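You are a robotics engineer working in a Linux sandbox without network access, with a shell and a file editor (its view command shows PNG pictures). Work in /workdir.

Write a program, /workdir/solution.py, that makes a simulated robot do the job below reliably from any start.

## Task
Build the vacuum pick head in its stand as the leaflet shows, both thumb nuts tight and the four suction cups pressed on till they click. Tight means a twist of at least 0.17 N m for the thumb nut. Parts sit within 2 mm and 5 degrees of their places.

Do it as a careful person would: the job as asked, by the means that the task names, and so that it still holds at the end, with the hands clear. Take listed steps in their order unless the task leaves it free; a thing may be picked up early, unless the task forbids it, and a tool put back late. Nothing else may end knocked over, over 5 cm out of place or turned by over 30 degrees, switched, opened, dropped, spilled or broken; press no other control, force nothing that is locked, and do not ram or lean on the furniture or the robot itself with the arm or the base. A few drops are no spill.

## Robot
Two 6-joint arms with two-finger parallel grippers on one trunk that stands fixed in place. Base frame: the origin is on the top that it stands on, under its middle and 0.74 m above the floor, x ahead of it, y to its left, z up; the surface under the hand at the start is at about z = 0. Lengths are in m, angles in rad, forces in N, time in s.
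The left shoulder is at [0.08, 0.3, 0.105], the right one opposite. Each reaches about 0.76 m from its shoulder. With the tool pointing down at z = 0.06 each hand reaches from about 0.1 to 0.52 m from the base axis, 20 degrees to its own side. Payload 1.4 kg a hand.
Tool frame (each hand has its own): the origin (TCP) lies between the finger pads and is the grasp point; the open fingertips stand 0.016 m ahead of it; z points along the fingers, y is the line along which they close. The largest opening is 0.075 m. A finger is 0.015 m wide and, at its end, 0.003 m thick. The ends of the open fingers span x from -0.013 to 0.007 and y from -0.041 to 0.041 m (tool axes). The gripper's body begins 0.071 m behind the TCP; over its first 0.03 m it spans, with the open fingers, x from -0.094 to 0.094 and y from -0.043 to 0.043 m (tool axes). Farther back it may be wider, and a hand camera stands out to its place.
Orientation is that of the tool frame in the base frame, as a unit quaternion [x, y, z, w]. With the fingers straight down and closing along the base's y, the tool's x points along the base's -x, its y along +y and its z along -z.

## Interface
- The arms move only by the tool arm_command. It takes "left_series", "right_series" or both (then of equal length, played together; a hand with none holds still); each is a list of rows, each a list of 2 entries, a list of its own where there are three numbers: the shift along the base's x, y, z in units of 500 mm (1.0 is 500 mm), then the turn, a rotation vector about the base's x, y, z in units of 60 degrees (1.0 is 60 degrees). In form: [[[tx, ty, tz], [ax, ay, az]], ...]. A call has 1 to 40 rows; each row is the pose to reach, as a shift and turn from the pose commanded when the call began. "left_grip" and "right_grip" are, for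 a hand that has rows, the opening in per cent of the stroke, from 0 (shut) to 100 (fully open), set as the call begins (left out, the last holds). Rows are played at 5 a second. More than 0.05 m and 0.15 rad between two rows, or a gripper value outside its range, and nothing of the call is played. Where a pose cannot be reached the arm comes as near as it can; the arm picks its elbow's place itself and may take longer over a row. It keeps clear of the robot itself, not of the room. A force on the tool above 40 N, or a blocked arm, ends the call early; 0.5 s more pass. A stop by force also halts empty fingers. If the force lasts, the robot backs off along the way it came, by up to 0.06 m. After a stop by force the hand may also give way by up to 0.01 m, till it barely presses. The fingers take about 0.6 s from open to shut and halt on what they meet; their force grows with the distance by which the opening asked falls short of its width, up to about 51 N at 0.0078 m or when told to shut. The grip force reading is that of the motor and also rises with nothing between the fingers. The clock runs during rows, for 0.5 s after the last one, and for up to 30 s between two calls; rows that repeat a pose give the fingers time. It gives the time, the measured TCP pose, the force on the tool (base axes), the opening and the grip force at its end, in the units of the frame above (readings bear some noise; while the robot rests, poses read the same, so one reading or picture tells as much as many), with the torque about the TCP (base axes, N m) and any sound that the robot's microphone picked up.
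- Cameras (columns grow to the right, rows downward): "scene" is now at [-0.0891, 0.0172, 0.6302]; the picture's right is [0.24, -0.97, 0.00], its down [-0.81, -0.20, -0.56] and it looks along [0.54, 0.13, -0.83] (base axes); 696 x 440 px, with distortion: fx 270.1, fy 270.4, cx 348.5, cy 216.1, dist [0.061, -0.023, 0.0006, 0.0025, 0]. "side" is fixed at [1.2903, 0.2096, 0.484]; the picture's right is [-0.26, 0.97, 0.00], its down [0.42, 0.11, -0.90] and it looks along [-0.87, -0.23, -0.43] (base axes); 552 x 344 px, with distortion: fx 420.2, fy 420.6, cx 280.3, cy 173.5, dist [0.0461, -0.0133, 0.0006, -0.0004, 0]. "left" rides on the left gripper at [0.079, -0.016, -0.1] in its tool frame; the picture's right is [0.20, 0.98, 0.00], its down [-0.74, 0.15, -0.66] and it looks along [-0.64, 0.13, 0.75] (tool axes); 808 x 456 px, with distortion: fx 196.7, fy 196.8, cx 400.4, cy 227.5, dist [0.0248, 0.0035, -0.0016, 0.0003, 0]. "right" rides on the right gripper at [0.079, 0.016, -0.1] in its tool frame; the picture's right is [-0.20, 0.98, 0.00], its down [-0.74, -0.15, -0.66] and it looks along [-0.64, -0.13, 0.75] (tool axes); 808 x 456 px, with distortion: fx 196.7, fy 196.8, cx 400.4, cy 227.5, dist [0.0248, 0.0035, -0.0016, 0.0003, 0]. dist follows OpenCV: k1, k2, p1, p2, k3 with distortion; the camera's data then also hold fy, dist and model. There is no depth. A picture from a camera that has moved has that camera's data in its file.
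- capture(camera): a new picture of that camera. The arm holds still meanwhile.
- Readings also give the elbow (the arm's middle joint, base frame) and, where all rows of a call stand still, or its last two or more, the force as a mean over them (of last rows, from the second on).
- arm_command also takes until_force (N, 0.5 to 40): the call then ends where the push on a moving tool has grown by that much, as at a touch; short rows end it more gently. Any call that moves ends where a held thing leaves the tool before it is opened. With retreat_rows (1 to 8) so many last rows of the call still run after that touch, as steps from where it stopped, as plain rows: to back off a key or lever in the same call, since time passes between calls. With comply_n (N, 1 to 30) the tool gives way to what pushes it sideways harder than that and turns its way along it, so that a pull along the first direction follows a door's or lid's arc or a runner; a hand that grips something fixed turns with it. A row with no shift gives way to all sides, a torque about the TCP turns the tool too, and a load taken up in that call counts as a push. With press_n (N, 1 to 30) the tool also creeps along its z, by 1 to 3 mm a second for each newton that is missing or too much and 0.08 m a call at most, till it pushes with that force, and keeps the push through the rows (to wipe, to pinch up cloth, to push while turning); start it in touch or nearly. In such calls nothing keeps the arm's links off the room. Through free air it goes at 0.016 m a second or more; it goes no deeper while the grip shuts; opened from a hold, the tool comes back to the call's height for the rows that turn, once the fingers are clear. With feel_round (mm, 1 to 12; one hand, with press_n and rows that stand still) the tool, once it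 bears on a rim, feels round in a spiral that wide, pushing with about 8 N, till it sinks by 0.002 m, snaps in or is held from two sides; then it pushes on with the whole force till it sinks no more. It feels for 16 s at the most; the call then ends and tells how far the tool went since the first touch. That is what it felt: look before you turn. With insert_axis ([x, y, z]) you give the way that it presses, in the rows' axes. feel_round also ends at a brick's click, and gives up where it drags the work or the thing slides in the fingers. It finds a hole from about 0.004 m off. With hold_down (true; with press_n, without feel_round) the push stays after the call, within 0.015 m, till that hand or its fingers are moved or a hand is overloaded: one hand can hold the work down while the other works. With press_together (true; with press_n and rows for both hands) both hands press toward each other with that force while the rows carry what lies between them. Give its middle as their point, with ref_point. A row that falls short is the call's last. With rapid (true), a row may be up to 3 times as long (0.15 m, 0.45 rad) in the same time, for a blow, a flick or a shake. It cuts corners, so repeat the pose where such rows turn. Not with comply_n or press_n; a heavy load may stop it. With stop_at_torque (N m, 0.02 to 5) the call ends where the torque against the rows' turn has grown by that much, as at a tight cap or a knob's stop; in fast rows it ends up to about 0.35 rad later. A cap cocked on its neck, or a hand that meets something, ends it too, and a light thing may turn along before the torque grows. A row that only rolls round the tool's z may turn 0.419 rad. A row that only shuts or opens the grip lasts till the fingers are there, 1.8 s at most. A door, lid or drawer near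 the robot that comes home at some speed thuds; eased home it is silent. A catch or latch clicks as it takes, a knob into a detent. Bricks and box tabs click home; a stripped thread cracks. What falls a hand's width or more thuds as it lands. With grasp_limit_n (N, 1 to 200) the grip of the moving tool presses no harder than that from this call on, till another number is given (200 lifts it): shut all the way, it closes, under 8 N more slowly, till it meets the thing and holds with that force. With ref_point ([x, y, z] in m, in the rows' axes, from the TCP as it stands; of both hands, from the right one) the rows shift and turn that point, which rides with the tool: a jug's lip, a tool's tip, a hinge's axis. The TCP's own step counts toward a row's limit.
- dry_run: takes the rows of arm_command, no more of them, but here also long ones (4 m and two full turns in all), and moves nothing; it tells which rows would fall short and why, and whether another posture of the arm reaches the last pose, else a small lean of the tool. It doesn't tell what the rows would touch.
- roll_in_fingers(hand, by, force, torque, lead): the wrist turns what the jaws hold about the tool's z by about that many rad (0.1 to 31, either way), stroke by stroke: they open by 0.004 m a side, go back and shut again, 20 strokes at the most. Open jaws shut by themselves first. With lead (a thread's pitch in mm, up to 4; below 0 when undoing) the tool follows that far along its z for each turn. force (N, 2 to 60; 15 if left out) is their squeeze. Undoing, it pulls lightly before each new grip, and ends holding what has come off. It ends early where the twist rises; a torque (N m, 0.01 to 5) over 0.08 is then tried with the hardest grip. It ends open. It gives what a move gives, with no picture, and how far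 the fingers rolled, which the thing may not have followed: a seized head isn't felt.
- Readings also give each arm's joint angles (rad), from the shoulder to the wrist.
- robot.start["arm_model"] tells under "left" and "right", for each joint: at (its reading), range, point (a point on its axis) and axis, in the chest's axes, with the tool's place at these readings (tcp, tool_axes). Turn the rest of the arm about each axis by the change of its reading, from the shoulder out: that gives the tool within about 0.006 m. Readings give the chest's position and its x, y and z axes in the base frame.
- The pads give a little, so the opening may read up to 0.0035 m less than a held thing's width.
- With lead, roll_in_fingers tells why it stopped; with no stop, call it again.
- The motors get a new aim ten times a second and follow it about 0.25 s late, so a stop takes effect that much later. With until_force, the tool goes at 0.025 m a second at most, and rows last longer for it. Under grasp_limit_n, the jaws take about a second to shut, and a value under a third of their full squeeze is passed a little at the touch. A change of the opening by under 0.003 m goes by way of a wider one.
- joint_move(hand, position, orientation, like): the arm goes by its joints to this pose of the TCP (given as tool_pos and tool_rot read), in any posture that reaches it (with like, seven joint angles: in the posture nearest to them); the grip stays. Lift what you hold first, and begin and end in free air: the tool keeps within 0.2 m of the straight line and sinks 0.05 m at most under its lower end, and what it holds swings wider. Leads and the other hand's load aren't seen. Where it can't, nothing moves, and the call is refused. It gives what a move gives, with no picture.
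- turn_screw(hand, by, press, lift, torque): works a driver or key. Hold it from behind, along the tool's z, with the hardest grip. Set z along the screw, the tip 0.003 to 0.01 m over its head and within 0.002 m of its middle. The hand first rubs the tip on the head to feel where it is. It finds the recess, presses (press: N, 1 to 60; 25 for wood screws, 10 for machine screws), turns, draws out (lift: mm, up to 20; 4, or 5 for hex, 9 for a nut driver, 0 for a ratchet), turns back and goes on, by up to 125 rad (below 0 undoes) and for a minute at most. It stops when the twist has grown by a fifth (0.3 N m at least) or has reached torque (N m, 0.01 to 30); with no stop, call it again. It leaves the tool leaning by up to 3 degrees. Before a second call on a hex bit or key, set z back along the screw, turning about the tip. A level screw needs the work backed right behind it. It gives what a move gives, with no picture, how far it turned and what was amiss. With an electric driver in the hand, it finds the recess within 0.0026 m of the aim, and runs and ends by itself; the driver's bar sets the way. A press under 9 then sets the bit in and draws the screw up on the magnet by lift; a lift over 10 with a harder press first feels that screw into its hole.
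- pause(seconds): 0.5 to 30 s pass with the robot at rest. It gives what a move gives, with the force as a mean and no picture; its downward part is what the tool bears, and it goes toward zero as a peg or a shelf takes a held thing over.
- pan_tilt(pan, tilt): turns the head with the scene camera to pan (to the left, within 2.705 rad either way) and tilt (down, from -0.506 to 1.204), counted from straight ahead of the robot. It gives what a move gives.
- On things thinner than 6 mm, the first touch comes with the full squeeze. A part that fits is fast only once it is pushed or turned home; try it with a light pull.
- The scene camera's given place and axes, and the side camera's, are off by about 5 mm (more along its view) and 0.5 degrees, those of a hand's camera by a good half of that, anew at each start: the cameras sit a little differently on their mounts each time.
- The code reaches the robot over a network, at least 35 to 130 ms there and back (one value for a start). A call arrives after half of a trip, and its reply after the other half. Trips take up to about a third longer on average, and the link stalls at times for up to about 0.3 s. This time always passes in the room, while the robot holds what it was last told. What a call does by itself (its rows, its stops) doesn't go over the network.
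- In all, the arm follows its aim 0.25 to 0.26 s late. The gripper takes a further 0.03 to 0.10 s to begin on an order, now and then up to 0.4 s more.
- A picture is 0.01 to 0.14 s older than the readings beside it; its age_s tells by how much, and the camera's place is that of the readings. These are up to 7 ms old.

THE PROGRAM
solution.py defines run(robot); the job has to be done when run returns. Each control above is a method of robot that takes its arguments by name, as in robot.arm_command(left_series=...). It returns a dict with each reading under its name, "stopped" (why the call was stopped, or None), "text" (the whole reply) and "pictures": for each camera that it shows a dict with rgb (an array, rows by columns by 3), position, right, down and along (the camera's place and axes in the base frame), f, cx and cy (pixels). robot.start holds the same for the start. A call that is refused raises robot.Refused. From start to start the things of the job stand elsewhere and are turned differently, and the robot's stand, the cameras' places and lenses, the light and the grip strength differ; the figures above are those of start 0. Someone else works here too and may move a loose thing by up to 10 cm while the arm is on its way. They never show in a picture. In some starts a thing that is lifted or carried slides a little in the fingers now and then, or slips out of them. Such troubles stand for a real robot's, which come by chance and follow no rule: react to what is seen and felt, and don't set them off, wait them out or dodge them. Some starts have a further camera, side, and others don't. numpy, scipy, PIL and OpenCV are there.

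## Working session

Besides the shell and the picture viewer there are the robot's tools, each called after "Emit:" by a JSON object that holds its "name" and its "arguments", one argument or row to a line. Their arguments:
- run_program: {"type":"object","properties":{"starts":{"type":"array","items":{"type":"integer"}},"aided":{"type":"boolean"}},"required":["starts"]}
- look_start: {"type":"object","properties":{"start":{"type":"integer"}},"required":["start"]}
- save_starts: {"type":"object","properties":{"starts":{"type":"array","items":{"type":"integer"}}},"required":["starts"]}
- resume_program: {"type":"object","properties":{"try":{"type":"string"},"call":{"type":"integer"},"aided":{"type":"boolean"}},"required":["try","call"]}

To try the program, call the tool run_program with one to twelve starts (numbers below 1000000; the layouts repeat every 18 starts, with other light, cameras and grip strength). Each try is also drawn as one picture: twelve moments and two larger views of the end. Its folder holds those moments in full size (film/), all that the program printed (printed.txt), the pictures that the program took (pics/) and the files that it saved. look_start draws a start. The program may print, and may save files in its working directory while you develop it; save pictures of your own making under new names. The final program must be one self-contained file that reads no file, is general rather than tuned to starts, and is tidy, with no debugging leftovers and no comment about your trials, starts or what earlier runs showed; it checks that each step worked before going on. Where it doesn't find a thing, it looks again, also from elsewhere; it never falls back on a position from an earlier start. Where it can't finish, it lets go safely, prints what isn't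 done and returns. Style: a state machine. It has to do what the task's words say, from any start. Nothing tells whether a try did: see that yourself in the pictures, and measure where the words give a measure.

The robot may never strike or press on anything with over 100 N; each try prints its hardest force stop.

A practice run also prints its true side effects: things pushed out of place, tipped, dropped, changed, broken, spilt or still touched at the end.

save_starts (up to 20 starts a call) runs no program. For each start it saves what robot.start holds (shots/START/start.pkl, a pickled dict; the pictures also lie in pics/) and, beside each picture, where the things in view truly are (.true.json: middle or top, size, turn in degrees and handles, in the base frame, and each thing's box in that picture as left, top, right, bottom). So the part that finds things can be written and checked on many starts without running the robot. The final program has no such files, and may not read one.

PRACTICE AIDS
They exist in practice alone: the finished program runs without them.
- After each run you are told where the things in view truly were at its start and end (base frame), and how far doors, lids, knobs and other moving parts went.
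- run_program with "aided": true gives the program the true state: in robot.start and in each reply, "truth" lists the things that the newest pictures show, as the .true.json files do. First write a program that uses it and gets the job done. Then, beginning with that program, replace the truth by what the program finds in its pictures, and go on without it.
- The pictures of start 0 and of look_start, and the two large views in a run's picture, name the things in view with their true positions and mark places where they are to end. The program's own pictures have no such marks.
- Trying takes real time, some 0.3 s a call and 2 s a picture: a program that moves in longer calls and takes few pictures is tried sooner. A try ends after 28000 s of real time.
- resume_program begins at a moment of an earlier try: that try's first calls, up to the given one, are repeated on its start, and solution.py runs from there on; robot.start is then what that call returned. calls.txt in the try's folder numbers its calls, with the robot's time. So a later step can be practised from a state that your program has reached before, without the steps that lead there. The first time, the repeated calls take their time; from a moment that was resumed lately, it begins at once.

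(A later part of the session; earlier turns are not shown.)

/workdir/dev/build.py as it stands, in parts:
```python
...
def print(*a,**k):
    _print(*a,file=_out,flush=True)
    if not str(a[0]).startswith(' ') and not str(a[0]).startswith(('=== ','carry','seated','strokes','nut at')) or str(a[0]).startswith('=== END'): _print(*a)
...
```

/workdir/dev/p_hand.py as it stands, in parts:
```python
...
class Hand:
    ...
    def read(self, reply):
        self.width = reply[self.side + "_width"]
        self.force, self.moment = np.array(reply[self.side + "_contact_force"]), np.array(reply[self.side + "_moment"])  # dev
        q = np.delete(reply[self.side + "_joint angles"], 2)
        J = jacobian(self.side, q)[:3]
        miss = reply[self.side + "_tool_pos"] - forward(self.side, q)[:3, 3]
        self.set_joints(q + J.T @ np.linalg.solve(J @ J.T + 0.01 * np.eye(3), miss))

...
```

View /tmp/a.png

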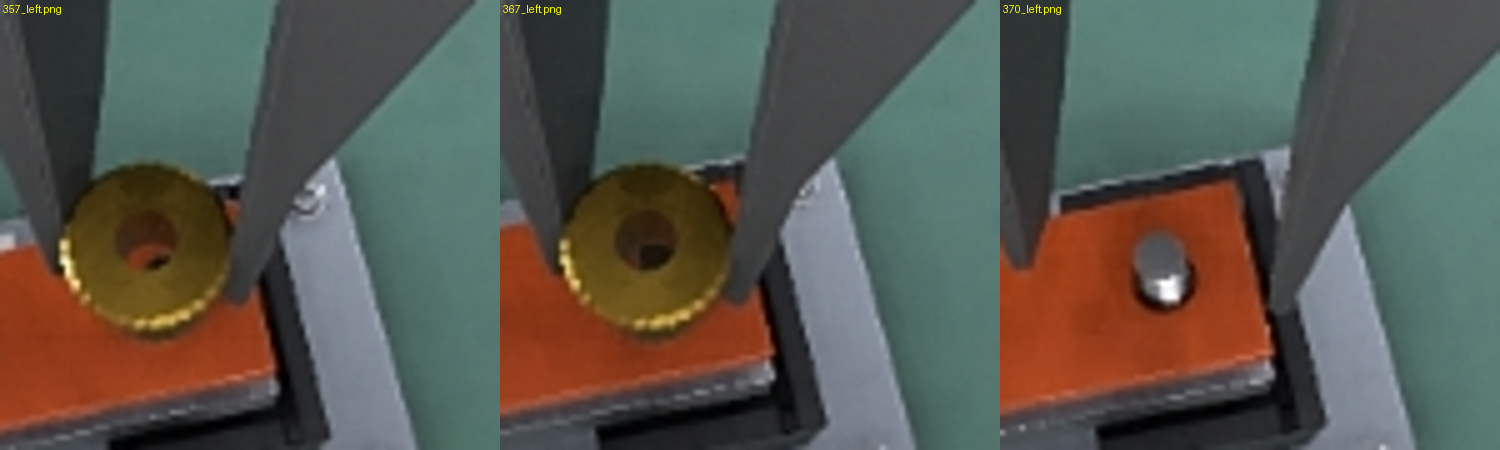

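View /tmp/b.png

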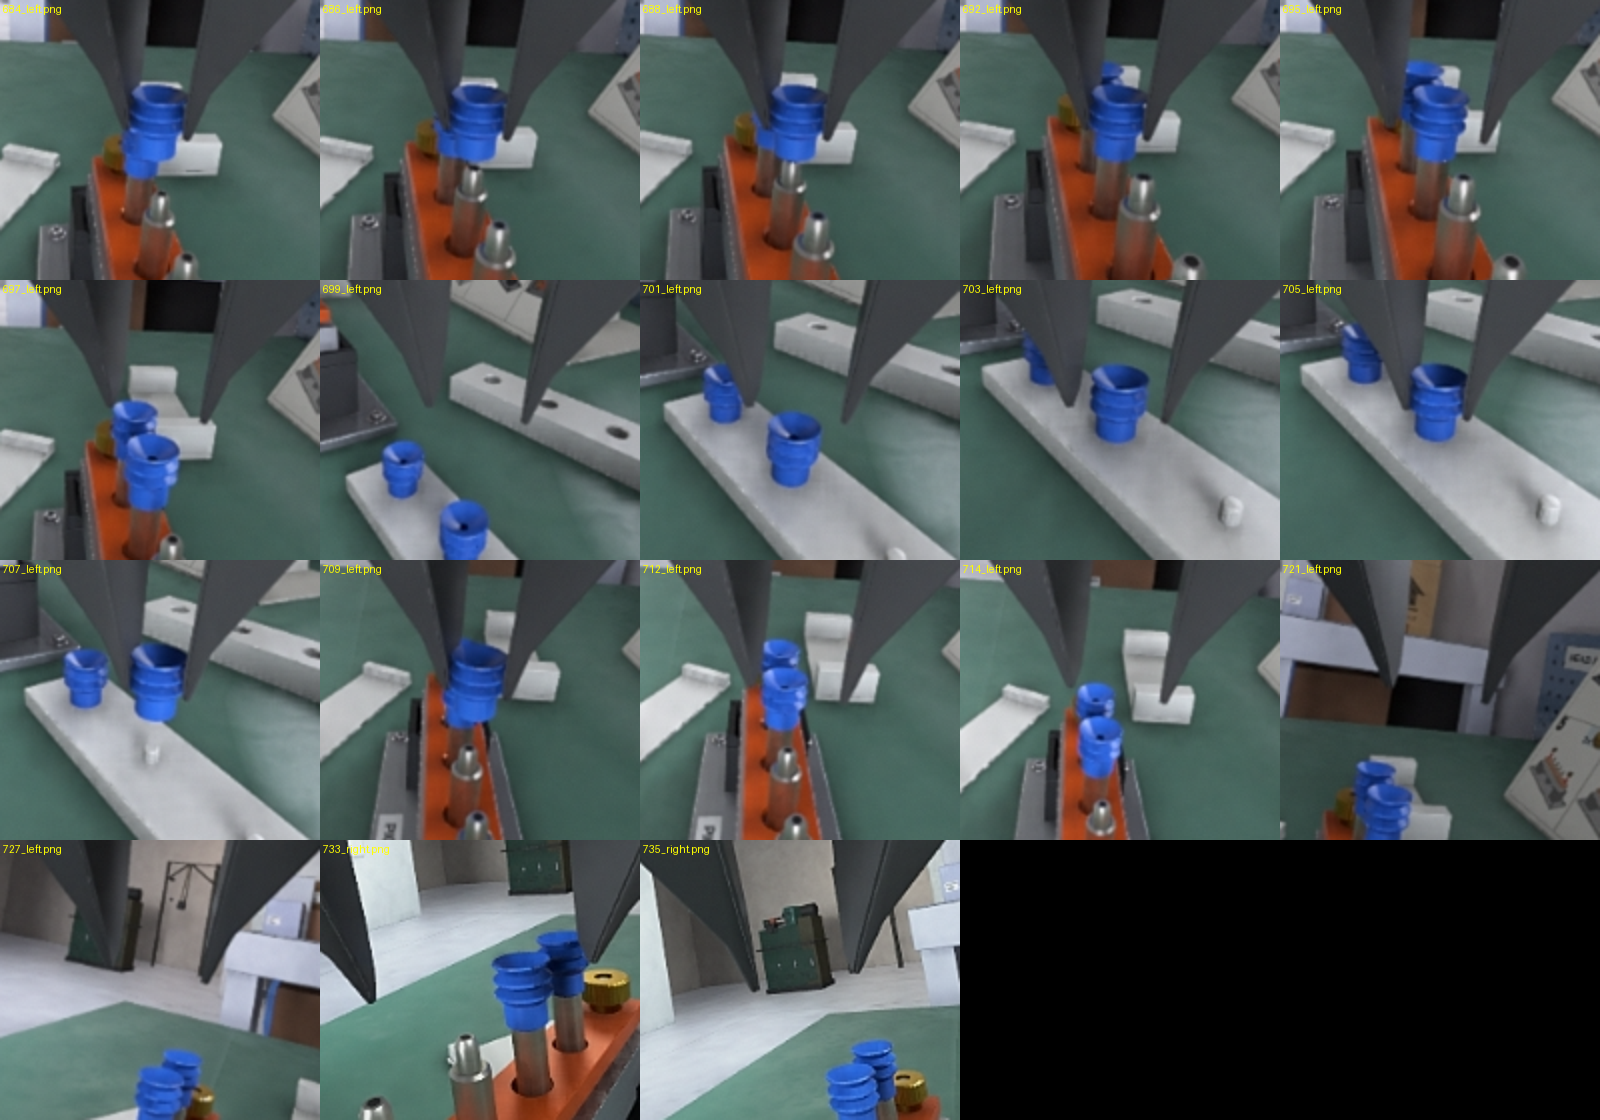

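```bash
cd /workdir/dev; cat > t_depth.py <<'E'
import re,glob,sys
SEAT={'nut':93.5,'stem':82.5,'cup':114}
rows=[]
for f in sorted(glob.glob('/workdir/runs/02[789]*/trace.txt')+glob.glob('/workdir/runs/03*/trace.txt')):
    L=open(f).read().split('\n');pitch=0;push=[]
    for i,l in enumerate(L):
        m=re.match(r'carry (\w+) \w+ [\d.]+ \[.*\] (-?\d+) .* (\w+) [\d.inf]+$',l)
        if m: kind,pitch,typ=m.group(1),int(m.group(2)),m.group(3)
        if l.startswith('   push'): push.append(float(re.search(r'\[ *(-?[\d.]+)',l).group(1)))
        if l.startswith('  depth'):
            if kind==sys.argv[1] and typ=='Carry':
                t=re.search(r'at\[([^]]*)\].*err\[([^]]*)\]',L[i-1]);d=float(re.search(r'\[ *(-?[\d.]+)',l).group(1))
                tz=re.search(r'true\[\S+ \S+ (\S+)\]',L[i-1])
                if t: rows.append((pitch,f.split('/')[-2][-3:],push[-1],d,float(tz.group(1))-SEAT[kind],len(push)))
            push=[]
for p in sorted({r[0] for r in rows}):
    print(p,'IN',' '.join(f'{r[3]:.1f}' for r in rows if r[0]==p and r[4]<2.6),'| OUT',' '.join(f'{r[1]}:{r[2]:.1f}>{r[3]:.1f}/{r[4]:.0f}' for r in rows if r[0]==p and r[4]>=2.6))
E
python3 t_depth.py nut; python3 t_depth.py stem | cut -c1-330
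```

```text
-25 IN -1.0 -2.4 -0.4 | OUT 
-20 IN 0.5 -1.9 -0.7 -0.1 | OUT 200:-3.6>-2.6/8 212:4.8>4.8/8 241:5.3>6.2/8
-15 IN 0.2 -1.8 | OUT 
-10 IN -1.4 0.4 | OUT 
0 IN -0.1 -2.1 | OUT 
10 IN 0.8 1.1 1.8 1.4 0.6 0.6 0.7 0.2 1.2 1.5 1.1 0.9 0.4 1.2 -0.1 0.2 1.5 1.0 1.6 1.9 | OUT 236:5.6>6.6/8 245:7.5>8.5/8 245:7.5>8.5/8 245:7.5>8.7/8
15 IN 1.5 1.3 1.0 0.3 1.2 | OUT 
20 IN 1.6 | OUT 
25 IN 1.0 -0.1 0.7 1.0 | OUT 
30 IN 1.6 0.8 0.5 0.6 0.7 | OUT 208:7.0>8.0/8 208:7.0>8.2/8 208:6.8>8.2/8
35 IN 0.7 0.6 | OUT 245:5.9>7.1/8
40 IN 1.0 1.3 0.5 | OUT 209:5.8>7.4/8
45 IN 1.4 1.2 0.9 0.6 0.6 0.7 | OUT 198:5.8>7.8/8 198:5.6>7.9/8 212:6.0>7.4/8
50 IN 0.4 0.8 | OUT 208:5.8>7.0/6 208:5.1>6.9/8 208:7.0>8.2/8 208:8.0>8.2/8 208:8.0>8.2/8 208:6.4>8.1/8 208:7.4>8.2/8 208:6.9>8.3/8 208:6.6>7.6/8 208:6.7>7.6/8 208:5.9>7.2/8 208:4.9>7.1/8
10 IN 1.4 -0.1 0.0 | OUT 
15 IN -4.1 -4.0 -0.9 -0.0 1.0 1.2 -0.2 -1.2 1.6 -1.6 1.5 -0.3 0.8 | OUT 218:14.1>15.1/14 218:13.5>14.4/14 218:13.6>14.4/14 227:12.7>13.7/14 245:12.3>13.6/14
20 IN -1.5 -1.3 -0.4 -0.5 -1.9 -0.0 0.4 -2.0 0.5 0.5 -0.3 -0.0 0.0 0.2 -0.3 0.4 0.2 -2.2 0.1 0.7 0.6 1.3 -0.2 -0.3 0.6 -2.0 0.7 0.9 0.4 0.0 0.6 1.4 0.9 1.3 0.5 0.3 0.2 0.4 | OUT 200:13.8>14.9/14 200:12.9>14.6/14 200:13.1>14.0/14 207:13.8>14.6/14 207:14.0>14.7/14 239:13.9>15.0/14 239:13.9>15.2/14 239:14.0>15.1/14 239:14.0>15.2/14
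25 IN -0.8 -0.3 -0.2 -0.2 -0.3 -0.2 -2.3 -0.2 0.1 0.1 0.7 0.2 -0.4 0.7 0.3 0.2 0.2 | OUT 
30 IN -0.3 -0.3 -0.2 -0.4 -0.5 0.2 0.1 0.5 0.7 -0.0 -0.3 -0.2 0.1 0.3 | OUT 
35 IN 0.0 0.8 -0.1 -0.1 -0.1 -0.4 -0.0 0.6 0.7 -0.0 0.4 0.5 0.7 0.4 0.6 0.2 0.6 | OUT 244:12.6>14.1/14
40 IN -0.1 0.1 0.1 -0.4 0.3 0.7 -1.0 0.1 0.3 0.7 | OUT 
45 IN 0.0 0.1 0.1 -0.2 0.1 0.3 0.3 -0.1 0.2 0.0 0.1 0.4 0.1 0.1 0.2 0.1 | OUT 
```

```bash
cd /workdir/dev && cat parts.txt && wc -l p_*.py && cat p_job.py
```

```text
p_geom
p_shape
p_view
p_fit
p_things
p_arm
p_survey
p_world
p_hand
p_plan
p_grasp
p_job
   141 p_arm.py
   126 p_fit.py
    95 p_geom.py
   216 p_grasp.py
   262 p_hand.py
     7 p_head.py
   620 p_job.py
   131 p_plan.py
   115 p_shape.py
   133 p_survey.py
   122 p_things.py
    82 p_view.py
   224 p_world.py
  2274 total

# ---------------------------------------------------------------- the job

SEARCH_ORDER = ("leaflet", "stand", "plate rest", "board", "block", "bar rest", "nut", "nut")
NEEDED = {"bar": 1, "stem": 4, "plate": 1, "nut": 2, "cup": 4}
GRIP = {"bar": 200, "plate": 200, "stem": 30, "cup": 25, "nut": 30}                 # newtons
ENTRY = {"bar": 10, "plate": 42, "stem": SPIGOT, "cup": 10, "nut": 7}               # how high over its seat a part first meets it
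HOME = {"bar": 4, "plate": 9, "stem": 5, "cup": 4, "nut": 3}                        # and under what height it is in
LEADING = {"bar": [(-90, 0, 0), (90, 0, 0)], "plate": [(-60, 0, 0), (60, 0, 0)],    # the points of it that have to line up
           "stem": [(0, 0, -SPIGOT)], "cup": [(0, 0, 0)], "nut": [(0, 0, 0)]}
PLAY = {"bar": 1.6, "plate": 1.4, "stem": 1.1, "cup": 1.4, "nut": 1.1}                # how far off it still finds its way in
PLATE_TOP = BAR_HEIGHT + FLANGE + PLATE_HEIGHT
TIGHT = 0.26                # N m, with a margin over what the task asks for
MOST_TROUBLES = 9           # at any one step


class Seat:
    """A place for a part on another thing, or on the table."""

    def __init__(self, parent, local):
        self.parent, self.local = parent, local
        self.final = parent is not None and parent.root().kind == "stand"

    def pose(self):
        return self.local if self.parent is None else self.parent.pose() @ self.local

    def turned(self):
        return Seat(self.parent, self.local @ pose(rot_z(np.pi)))


class Job:
    """The state machine: each state is a method that returns the name of the next."""

    def __init__(self, robot):
        self.world = World(robot)
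        self.seated, self.run_down, self.tight, self.shifted, self.troubles = [], [], [], [], 0
        self.hand = self.part = self.carry = self.hold = self.source = self.seat = self.heading = self.strokes = None
        self.spot, self.pushes, self.scouted, self.unseen, self.lowest = np.zeros(3), [], [], 0, np.inf

    def step(self, state):
        try:
            return getattr(self, state)()
        except (Trouble, self.world.robot.Refused) as trouble:
            print(f"{state}: {trouble}")
            self.troubles += 1
            return "recover" if self.troubles <= MOST_TROUBLES else "give_up"

    def advance(self, done):
        """Notes that a step has been done with the present part."""
        done.append(self.part)
        self.troubles, self.lowest = 0, np.inf
        for hand in self.world.hands.values():
            hand.shunned = []

    # Finding the things.

    def prepare(self):
        world = self.world
        for hand in world.hands.values():
            hand.calibrate(world.view(hand.side))
        for hand in world.hands.values():
            hand.take_command()
            fold(hand, np.r_[hand.q[0], PARKED["right"][1:]])
        fold(world.hands["left"], PARKED["left"])
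        world.call("pan_tilt", pan=0.15, tilt=1.03)
        return "survey"

    def overviews(self):
        """Pictures of the table: by the head, and then by each hand from on high."""
        world = self.world
        for hand in world.hands.values():
            park(hand)
        yield world.overview()
        for hand, posture in product(world.hands.values(), LOOKOUTS):
            with suppress(Trouble):
                park(world.other(hand))
                travel(hand, posture, STROKE)
                yield world.overview(hand)

    def cover(self, overview, root):
        for thing in self.world.things:
            if thing.root() is root:
                overview.cover(thing.shape, thing.pose())

    def find(self, overview, kind, thing):
        """Seeks a thing of this kind, which is new or else may have been moved; says whether it was found."""
        world = self.world
        loads = LOADS[kind] if thing is None else [(load.kind, load.pose_on_parent()) for load in world.loads(thing)]
        sure, T = overview.find(kind, loads, None if thing is None or kind == "nut" else thing.pose())
        print(" ", kind, round(sure, 2), T[:2, 3], round(yaw_of(T) / DEG))  # dev
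        if sure < SURE:
            return False
        if thing is None:
            thing = world.add(kind, None, T, np.zeros(6))
            for load, local in loads:
                world.add(load, thing, local, spread_of(0.3, 0.3 * (load not in ROUND), 0, 0))
        thing.put(None, T, spread_of(4, 1.0 * (kind != "nut"), 0, 0))
        world.belief.tie(thing.slot, overview.slots, overview.slopes(T, world.belief.x))
        self.cover(overview, thing)
        return True

    def survey(self):
        """Finds whatever is still needed and hasn't been found, or may have been moved."""
        world, sought = self.world, []
        for k, kind in enumerate(SEARCH_ORDER):
            thing = (world.all(kind) + [None, None])[SEARCH_ORDER[:k].count(kind)]
            if thing is None or thing.root().kind not in ("stand", "leaflet") and (kind == "nut" or world.loads(thing)):
                sought.append((kind, thing))
        for overview in self.overviews():
            for thing in world.things:
                if thing.parent is None and (thing.kind, thing) not in sought:
                    self.cover(overview, thing)
            sought = [(kind, thing) for kind, thing in sought if not self.find(overview, kind, thing)]
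            if not sought:
                return "choose"
        if any(thing is None for _, thing in sought):
            raise Trouble("not found: " + ", ".join(kind for kind, _ in sought))
        return "choose"

    def scout(self):
        """Takes the hand's measure of the stand, before the hand has to pass close by it."""
        hand, stand = self.hand, self.world.one("stand")
        point, room = stand.pose()[:3, 3], Room(hand, parked=True)
        for back in (0, 0.1, 0.2):
            postures = [hand.joints_to(pose(tool_axes(heading, pitch * DEG), point + height * UP - back * rot_z(heading)[:, 0]), 0.04)
                        for heading in headings_at(hand, point, 30)[3:6] for pitch, height in product((10, 25, 40), (0.13, 0.16))]
            postures = [q for q in postures if q is not None and room.risk(q, STROKE) < 2]
            if postures:
                break
        park(self.world.other(hand))
        travel(hand, min(postures, key=lambda q: strain_of(q) + room.risk(q, STROKE) + hand.distrust(q), default=None))
        self.see(stand, doubt=12)
        self.scouted.append(hand)
        return "choose"

    # Deciding what comes next.

    def done(self, kind):
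        return [part for part in self.seated if part.kind == kind]

    def free_places(self, kind, places, height):
        """The seats along the bar that have no such part yet, the farthest from the robot first."""
        bar = self.world.one("bar")
        seats = [Seat(bar, place(x, height)) for x in places]
        seats = [s for s in seats if all(norm((part.pose() - s.pose())[:2, 3]) > 0.01 for part in self.done(kind))]
        return sorted(seats, key=lambda seat: -norm(seat.pose()[:2, 3] - (0, -0.1)))

    def choose(self):
        """The leaflet's order; the plate rocks on the stems, so both nuts are run down before either is tightened."""
        world, nuts, self.hand = self.world, self.done("nut"), None
        if not self.done("bar"):
            return self.plan("bar", Seat(world.one("stand"), place(0, POCKET_FLOOR)))
        if len(self.done("stem")) < 4:
            return self.plan("stem", self.free_places("stem", HOLES, BAR_HEIGHT)[0])
        if not self.done("plate"):
            return self.plan("plate", Seat(world.one("bar"), place(0, BAR_HEIGHT + FLANGE)))
        waiting = [nut for nut in nuts if nut not in self.run_down]
        if not waiting and len(nuts) < 2:
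            return self.plan("nut", self.free_places("nut", STUDS, PLATE_TOP + THREAD_START)[-1])
        if len(self.tight) < 2:
            self.part = (waiting or [nut for nut in nuts if nut not in self.tight])[-1]
            return "reach_nut"
        if len(self.done("cup")) < 4:
            return self.plan("cup", self.free_places("cup", HOLES, BAR_HEIGHT + STEM_BODY)[0])
        return "finish"

    def plan(self, kind, seat):
        """Picks the part of this kind that is easiest to carry to the seat; one that lies askew on the stand goes first."""
        goals = [seat.pose()] if kind in ROUND else [seat.pose(), seat.turned().pose()]
        parts, carries = [part for part in self.world.all(kind) if part not in self.seated], []
        for part in [part for part in parts if part.root().kind == "stand"] or parts:
            if all(carry.cost > 3 for carry in carries):
                carries.append(Carry(self.world, part, goals))
                if kind not in ROUND and part.root().kind.endswith("rest") and part not in self.shifted and carries[0].cost > 5:
                    carries.append(Shift(self.world, part, goals, carries[0].cost))
        carry = min(carries, key=lambda c: c.cost, default=None)
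        if carry is not None and kind in STANDING and carry.cost > 5 and carry.part not in self.shifted:
            relay = Relay(self.world, carry.part, goals, carry.cost)
            if relay.cost < carry.cost:
                carry, seat = relay, Seat(None, relay.stop)
        if carry is None or carry.cost == np.inf:
            raise Trouble(f"no hand can carry the {kind}")
        self.carry, self.hand, self.part, self.seat = carry, carry.hand, carry.part, seat
        g = carry.grasp  # dev
        print("carry", kind, carry.hand.side, round(carry.cost, 2), (g.at / MM).round(), round(g.pitch / DEG), round(g.cost, 1), g.square, type(carry).__name__, round(carries[0].cost, 1))  # dev
        return "approach" if self.hand in self.scouted else "scout"

    # Taking a part.

    def see(self, *things, doubt=4, hanging=False):
        shown = self.world.look(self.hand, *things, doubt=doubt, hanging=hanging)
        self.unseen = 0 if shown else self.unseen + 1
        if not shown:
            raise Trouble(f"the {things[0].kind} isn't where it was thought to be")

    def line_up(self, thing, goal, points, tolerance):
        """Looks and corrects till these points of the tool are at their places at the goal."""
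        hand = self.hand
        for _ in range(3):
            self.see(thing)
            near = hand.off(goal(), points) < 2.5 * tolerance
            if hand.settle(goal(), points, tolerance, 3) and near:
                return
        if hand.off(goal(), points) > tolerance + 0.0015:
            raise Trouble("the hand doesn't come to its place")

    def pinch(self, width, force, rows=4):
        self.hand.grip(0, force, rows)
        if not width - 0.005 < self.hand.width < width + 0.004:
            raise Trouble("the fingers don't hold the part as they should")

    def approach(self):
        world, hand, part, carry = self.world, self.hand, self.part, self.carry
        grasp, lift, opening = carry.grasp, LIFT[part.kind], carry.grasp.width + SPARE_OPENING
        park(world.other(hand))
        high = hand.joints_to(carry.tool(0.065), 0.04)
        clear = high is not None and Room(hand).risk(high, opening) + hand.distrust(high) < 1.5
        travel(hand, high if clear else hand.joints_to(carry.tool(lift)), opening)
        if part.root().kind != "stand":
            part.root().doubt(2)
        self.see(part, doubt=12)
        if clear:
            hand.move(carry.tool(lift - 0.003), 0.06)
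            self.see(part)
        hand.settle(carry.tool(lift - 0.006), [grasp.tip], 0.002, 2)
        hand.move(carry.tool(0.001))
        self.line_up(part, carry.tool, [grasp.tip], 0.0012)
        return "shift" if isinstance(carry, Shift) else "take"

    def drag(self, tool, force):
        """Moves the hand to this pose, with a force for the friction of what it moves along."""
        hand = self.hand
        way = (tool - hand.pose())[:3, 3] * (1, 1, 0)
        hand.move(tool, 0.02, learn=False, effort=force * (way / norm(way) + 0.5 * UP * (hand.width < self.carry.pinch.width + 0.004))
                  @ hand.slopes(self.carry.pinch.tip)[:3])

    def shift(self):
        """Turns the part with the open fingers, then pinches its end and draws it nearer."""
        hand, part, shift, rest = self.hand, self.part, self.carry, self.part.parent
        self.shifted.append(part)
        if not np.allclose(shift.turned, part.local):
            self.drag(shift.pinch.tool(rest.pose() @ shift.turned), 0.2 * WEIGHTS[part.kind])
        self.pinch(shift.pinch.width, 20)
        self.drag(shift.pinch.tool(rest.pose() @ shift.drawn), 0.4 * WEIGHTS[part.kind])
        hand.relax()
        hand.grip(shift.pinch.width + SPARE_OPENING)
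        local = inverse(rest.pose()) @ hand.pose() @ inverse(shift.pinch.tool(pose()))
        part.put(rest, flat_pose(*local[:2, 3], yaw_of(local), part.local[2, 3]), spread_of(4, 3, 0, 0))
        rest.doubt(3)
        hand.move(shift.pinch.above(hand.pose(), LIFT[part.kind], True))
        self.see(part, rest, doubt=12)
        return "choose"

    def take(self):
        hand, part, grasp = self.hand, self.part, self.carry.grasp
        self.pinch(grasp.width, GRIP[part.kind])
        self.world.look(hand, part, doubt=0)
        if part.root().kind != "stand":
            self.source = Seat(part.parent, part.pose_on_parent())
        self.attach()
        clear = part.pose()[2, 3] + LIFT[part.kind]
        hand.move(grasp.above(hand.pose(), LIFT[part.kind], True))
        part.doubt(0.5)
        self.hoist(clear, 4)
        return "bring"

    def hoist(self, height, doubt):
        """Raises the hand till the part is seen to hang at this height."""
        for seen in (False, True):
            short = height - self.part.pose()[2, 3]
            if short > 0.008:
                self.hand.rise(short)
            if short > 0.008 or not seen:
                self.see(self.part, doubt=doubt, hanging=True)

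    def attach(self):
        """The part now goes with the hand; the pads have drawn it to their middle and, lying flat, squared it."""
        hand, part, grasp = self.hand, self.part, self.carry.grasp
        local = inverse(hand.pose()) @ part.pose()
        across = np.array([0, 1.0, 0]) - local[1, 2] * local[:3, 2] if part.kind in ROUND else local[:3, 1] * np.sign(local[1, 1])
        R = rot_of(np.cross(across / norm(across), (0, 1, 0)) * grasp.square) @ local[:3, :3]
        part.put(hand, pose(R, apply(local, grasp.at) * (1, 0, 1) - R @ grasp.at), spread_of(1.5, 4) * (not grasp.square))
        part.doubt(1, 1.0)
        hand.held, hand.weight, self.hold = part, WEIGHTS[part.kind], Hold(grasp, part)
< truncated lines 312-350 >
...ght above it a long part hides most of it."""
        hand, above = self.hand, self.goal(HOVER[self.part.kind] + 0.012)
        room, load = Room(hand), hand.load()
        tools = [turned_about(shifted(above, side * aside * above[:3, 1]), self.seat.pose()[:3, 3], turn)
                 for side, (aside, turn) in product((-1, 1), ((0.045, 0), (0.02, 0.4), (0.02, -0.4)))]
        postures = [q for q in (hand.joints_to(tool, 0.04) for tool in tools) if q is not None and room.gaps(q, hand.width, load).min() > 0.012]
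        if postures:
            travel(hand, min(postures, key=lambda q: strain_of(q) + room.risk(q, hand.width) + hand.distrust(q)))
            self.part.doubt(0.5)
            self.see(self.part, self.seat.parent.root(), hanging=True)

    def next_spot(self, tries):
        """Where to try, off the seat's seen place: the likeliest spot after tries that have borne on its rim at these readings.

        The camera judges least well along its line of sight."""
        hand, points, size = self.hand, self.points(), PLAY[self.part.kind] * MM
        grid = np.mgrid[-5:5.1:0.25, -5:5.1:0.25, :1].reshape(3, -1).T * size
        own = grid @ rot_z(heading_of(hand.pose())) / size
        odds = sum(share * np.exp(-0.5 * np.sum((own / spread) ** 2, axis=1)) for share, spread in ((1, 1.4), (0.15, (3.5, 1.6, 1))))

        def catch(spot):
            return np.exp(-(np.linalg.norm((grid - spot)[:, :2], axis=1) / size) ** 4)

        for readings in tries:
            spots = [(apply(hand.pose_at(q), points) - apply(self.goal(), points)).mean(0) + self.spot for q in readings]
            odds *= 1 - 0.85 * np.max([catch(spot) for spot in spots], axis=0)
        return max(grid, key=lambda spot: catch(spot) @ odds)

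    def home(self):
        """The height under which the part is in its seat."""
        return (HOME[self.part.kind] if self.seat.final else 3) * MM

    def insert(self):
        hand, entry, tries, self.world.heard = self.hand, ENTRY[self.part.kind] * MM, [], ""
        for _ in range(8):
            if not tries or self.heights().max() > self.home():
                hand.nudge(self.goal(entry + 0.004), self.points())
                self.line_up(self.part, lambda: self.goal(entry + 0.003), self.points(), 0.9 * PLAY[self.part.kind] * MM)
            self.pushes = []
            if self.lower():
                return "press" if self.part.kind == "cup" and self.seat.final else "release"
            lowest = min(height for height, _ in self.pushes)
            tries.append([q for height, q in self.pushes if height < lowest + 0.002])
            hand.move(self.goal(entry + 0.007))
            self.part.doubt(0.7)
            self.see(self.part, hanging=True)
            self.spot = self.next_spot(tries)
            print("  spot", (self.spot / MM).round(1))  # dev
        raise Trouble(f"the {self.part.kind} doesn't go into its seat")

    def clicked(self):
        return self.part.kind == "cup" and "snap" in self.world.heard

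    def stirring(self, height, radius):
        """Poses that take the part once round a circle at this height; a long part is also swivelled."""
        swivel = radius / 0.12 * (self.part.kind not in ROUND)
        return [turned_about(shifted(self.goal(height), radius * rot_z(a)[:, 0]), self.seat.pose()[:3, 3], swivel * np.sin(2 * a))
                for a in np.linspace(0, 2 * np.pi, 13) if radius]

    def push(self, force, step=0.004, stir=0.0):
        """One step down with this force behind it, after stirring the part round so wide a circle; gives how far it sank."""
        hand, before = self.hand, self.heights().mean()
        if force:
            path = hand.readings(self.stirring(before - 0.002, stir) + [self.goal(before - step)])
            hand.follow(path, hold=1, learn=False, effort=-force * hand.slopes(self.points().mean(0))[2])
        else:
            hand.nudge(self.goal(before - step), self.points(), height=0.6, learn=False)
        self.pushes.append((self.heights().mean(), hand.q + hand.slack))
        print("   push", force, stir, (self.heights() / MM).round(1))  # dev
        return before - self.heights().mean()

    def sink(self, rim, home):
        """Lets the part down till it stops; where it catches, pushes harder, and under the rim also stirs it."""
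        caught = 0
        for _ in range(40):
            stir = min(caught - 1.5, 3.5) * MM if caught > 2 else 0.0
            sank = self.push(2 * min(caught, 2), 0.006 if self.part.kind == "plate" else 0.004, stir)
            caught = caught + 1 if sank < 0.001 else min(caught, 1) if sank > 0.003 else caught
            top = self.heights().max()
            if self.clicked() or caught > (1 if top < home - 0.001 else 6 if top < rim else 2):
                return

    def lower(self):
        """Says whether the part could be let down into its seat."""
        rim, home = (ENTRY[self.part.kind] - 3) * MM, self.home()
        for _ in range(2):
            self.sink(rim, home)
            self.part.doubt(0.5)
            self.world.look(self.hand, self.part)
            print("  depth", (self.heights() / MM).round(1))  # dev
            if self.clicked() or not home <= self.heights().max() < rim:
                break
        return self.clicked() or self.heights().max() < home

    def press(self):
        for force, stir in ((5, 0), (8, 0), (11, 0), (11, 0.001), (14, 0), (17, 0), (20, 0)):
            if not self.clicked():
                self.push(force, 0.002, stir)
        if not self.clicked():
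            raise Trouble("the cup doesn't click")
        return "release"

    def open_up(self):
        hand = self.hand
        hand.weight = 0.0
        hand.relax()
        hand.grip(hand.width + SPARE_OPENING)
        hand.held = None

    def release(self):
        world, hand, part, seat = self.world, self.hand, self.part, self.seat
        self.open_up()
        part.put(seat.parent, seat.local, spread_of(1.0, 0.5, 1.5, 1))
        world.look(hand, part, doubt=0)
        hand.rise(HOVER[part.kind])
        self.see(part, doubt=0)
        error = world.belief.x[part.slot]
        print("seated", part.kind, error * 1000)  # dev
        if seat.final:
            points = np.array(LEADING[part.kind]) * MM
            rise = (apply(small_pose(error), points) - points)[:, 2]
            if not self.clicked() and (np.abs(rise).max() > 0.004 or norm(error[3:5]) > 8 * DEG):
                raise Trouble(f"the {part.kind} hasn't stayed in its seat")
            play = flat_pose(error[0], error[1], error[5]) if part.kind == "bar" else pose()
            part.put(seat.parent, seat.local @ play, spread_of(0.4, 0.15, 0.6 if part.kind == "nut" else 0.1, 0.1))
            self.advance(self.seated)
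        elif isinstance(self.carry, Relay):
            self.shifted.append(part)
        return "choose"

    # Turning the nuts.

    def clearance(self):
        """How high the nut stands over the plate."""
        return self.part.pose_on_parent()[2, 3] - PLATE_TOP * MM

    def reach_nut(self):
        world, nut = self.world, self.part
        strokes = self.strokes = Strokes(world, nut, shifted(nut.pose(), -self.clearance() * UP))
        hand = self.hand = strokes.hand
        print("strokes", hand.side, round(strokes.grasp.pitch / DEG), round(strokes.first / DEG), round(strokes.last / DEG), round(strokes.easiest / DEG), strokes.opening)  # dev
        park(world.other(hand))
        travel(hand, hand.joints_to(strokes.tool(strokes.easiest, 0.022)), strokes.opening)
        self.see(nut, doubt=0)
        hand.settle(strokes.tool(strokes.easiest, 0.018), [strokes.grasp.tip], 0.002, 2)
        hand.move(strokes.tool(strokes.easiest, 0.001))
        self.line_up(nut, lambda: strokes.tool(strokes.easiest), [strokes.grasp.tip], 0.0015)
        return "tighten" if nut in self.run_down else "screw"

    def swing_to(self, heading):
        """Takes the open fingers round the nut; where they end too low, they are centred before they rise past its head."""
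        hand, strokes, tip = self.hand, self.strokes, [self.strokes.grasp.tip]
        if not hand.aim_known:
            hand.grip(strokes.opening, 200, 1)
            hand.take_command()
        hand.follow([hand.q + hand.slack] * 2 + strokes.path(heading, lift=strokes.lift), hold=1, width=strokes.opening, grasp_limit_n=200)
        height = hand.miss(strokes.tool(heading), tip)[0, 2]
        if height < -0.002:
            hand.settle(strokes.tool(heading, height), tip, 0.0035, 2, 0.6)
        hand.settle(strokes.tool(heading), tip, 0.0025, 2, 1)

    def stroke(self, angle, force, pace, torque):
        """Grips the nut and turns it by this angle at most; gives how far, and whether it met that torque."""
        hand, nut, strokes = self.hand, self.part, self.strokes
        heading = min(strokes.first, max(strokes.last + angle, strokes.easiest + angle / 2))
        self.swing_to(heading)
        if not hand.settle(strokes.tool(heading), [strokes.grasp.tip], 0.0045, 2, 1):
            raise Trouble("the fingers don't come round the nut")
        self.pinch(0.024, force, 2 + force // 20)
        start = strokes.heading()
        free = hand.follow(strokes.path(max(start - angle, strokes.last), pace, THREAD_LEAD * MM), hold=2, learn=False, stop_at_torque=torque)
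        turned = start - strokes.heading()
        nut.local = shifted(nut.local, -min(THREAD_LEAD * MM * turned / (2 * np.pi), max(self.clearance(), 0)) * UP)
        self.world.belief.loosen(nut.slot[2:3], [0.06 * MM])
        print("   stroke", free, round(turned / DEG), round(self.clearance() / MM, 2), force)  # dev
        return turned, not free

    def screw(self):
        """Runs the nut down till it is just clear of the plate."""
        in_all, unwatched, stops = 0.0, 0.0, 0
        while stops < 4 and in_all < 20 * np.pi:
            angle = (self.clearance() - 0.0008) / (THREAD_LEAD * MM) * 2 * np.pi
            if angle < 0.5 or stops > 1 and self.clearance() < 0.002:
                self.advance(self.run_down)
                return "tighten" if len(self.run_down) == 2 else "leave_nut"
            turned, stopped = self.stroke(angle, 20, 0.125, 0.13)
            in_all, unwatched, stops = in_all + max(turned, 0.3), unwatched + turned, (stops + 1) * stopped
            if stopped or unwatched > min(5.0, angle - 0.6):
                self.see(self.part, doubt=0)
                unwatched = 0.0
                if self.clearance() < self.lowest - 0.001:
                    self.lowest, self.troubles = self.clearance(), 0
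        raise Trouble("the nut doesn't go down")

    def tighten(self):
        """Turns the nut slowly in a firm grip till, in a fresh grip too, it stands against the torque."""
        stops = 0
        for _ in range(30):
            turned, stopped = self.stroke(60 * DEG, 42, 0.035, TIGHT)
            stops = (stops + 1) * stopped
            if stops > (1 if turned < 9 * DEG else 3):
                return "leave_nut"
        raise Trouble("the nut doesn't get tight")

    def leave_nut(self):
        hand, strokes = self.hand, self.strokes
        hand.relax()
        self.swing_to(strokes.easiest)
        hand.move(strokes.tool(strokes.easiest, 0.022))
        self.see(self.part, doubt=0)
        print("nut at", round(self.clearance() / MM, 2))  # dev
        if len(self.run_down) == 2:
            if self.clearance() > 0.002:
                raise Trouble("the nut has stopped short of the plate")
            self.advance(self.tight)
        return "choose"

    # When something has gone wrong.

    def recover(self):
        """Gets the hand clear and goes on from where that leaves the job."""
        hand, part = self.hand, self.part
        if hand is None:
            return "survey"
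        if not hand.aim_known:
            hand.take_command()
        if hand.bound_for is not None:
            hand.shunned.append(hand.bound_for)
        if hand.held is None:
            return "withdraw"
        if hand.width < 0.6 * self.hold.width - 0.002:
            return "miss"
        if self.seat.final and self.clicked():
            return "release"
        below = min(self.seat.pose(), self.source.pose(), key=lambda T: norm((T - part.pose())[:2, 3]))
        part.doubt(2)
        self.hoist(below[2, 3] + HOVER[part.kind] + 0.02 * self.unseen, 8)
        if self.troubles % 3 == 0:
            self.seat = self.refuge()
        return "bring"

    def refuge(self):
        """Where to set the held part down so as to take it anew: where it came from, or else on the open table."""
        seats = [self.source] + [Seat(None, spot) for spot in free_spots(self.world, self.part)]
        cost, seat, _ = min(map(self.way_to, seats), key=lambda way: way[0])
        return seat if cost < np.inf else self.seat

    def withdraw(self):
        """Gets the empty hand clear; a nut that is missed on the stand again and again is then sought on the table."""
        hand, part = self.hand, self.part
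        hand.relax()
        hand.grip(max(hand.width, NUT_OPENINGS[0] if part.kind in ROUND else 0.05))
        if hand.pose()[2, 3] < 0.15:
            hand.rise(0.04)
        if part.kind == "nut" and self.unseen > 2 and part not in self.run_down:
            part.put(None, flat_pose(*part.pose()[:2, 3], 0), spread_of(4, 0, 0, 0))
            self.seated = [other for other in self.seated if other is not part]
        self.hand = None
        return "survey"

    def miss(self):
        """The part has left the fingers."""
        hand, part = self.hand, self.part
        hand.held, hand.weight = None, 0.0
        part.put(self.source.parent, self.source.local, spread_of(3, 2, 0, 0))
        hand.grip(self.hold.width + SPARE_OPENING)
        self.world.look(hand, part, doubt=12)
        self.world.view("scene")  # dev
        return "withdraw"

    def give_up(self):
        """Sets down what is held and says what isn't done."""
        hand = self.hand
        if hand is not None and hand.held is not None:
            with suppress(Trouble, self.world.robot.Refused):
                for _ in range(40):
                    height = hand.pose()[2, 3]
                    hand.move(shifted(hand.pose(), -0.008 * UP), learn=False)
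                    if height - hand.pose()[2, 3] < 0.002:
                        break
            with suppress(Trouble, self.world.robot.Refused):
                self.open_up()
                hand.rise(0.04)
        left = [f"{count - len(self.done(kind))} {kind} to fit" for kind, count in NEEDED.items() if len(self.done(kind)) < count]
        print("Not done:", ", ".join(left + [f"{2 - len(self.tight)} nut to tighten"] * (len(self.tight) < 2)))
        return "finish"

    def finish(self):
        for hand in self.world.hands.values():
            with suppress(Trouble, self.world.robot.Refused):
                park(hand)
        return None


def run(robot):
    job, state = Job(robot), "prepare"
    while state:
        state = job.step(state)
```

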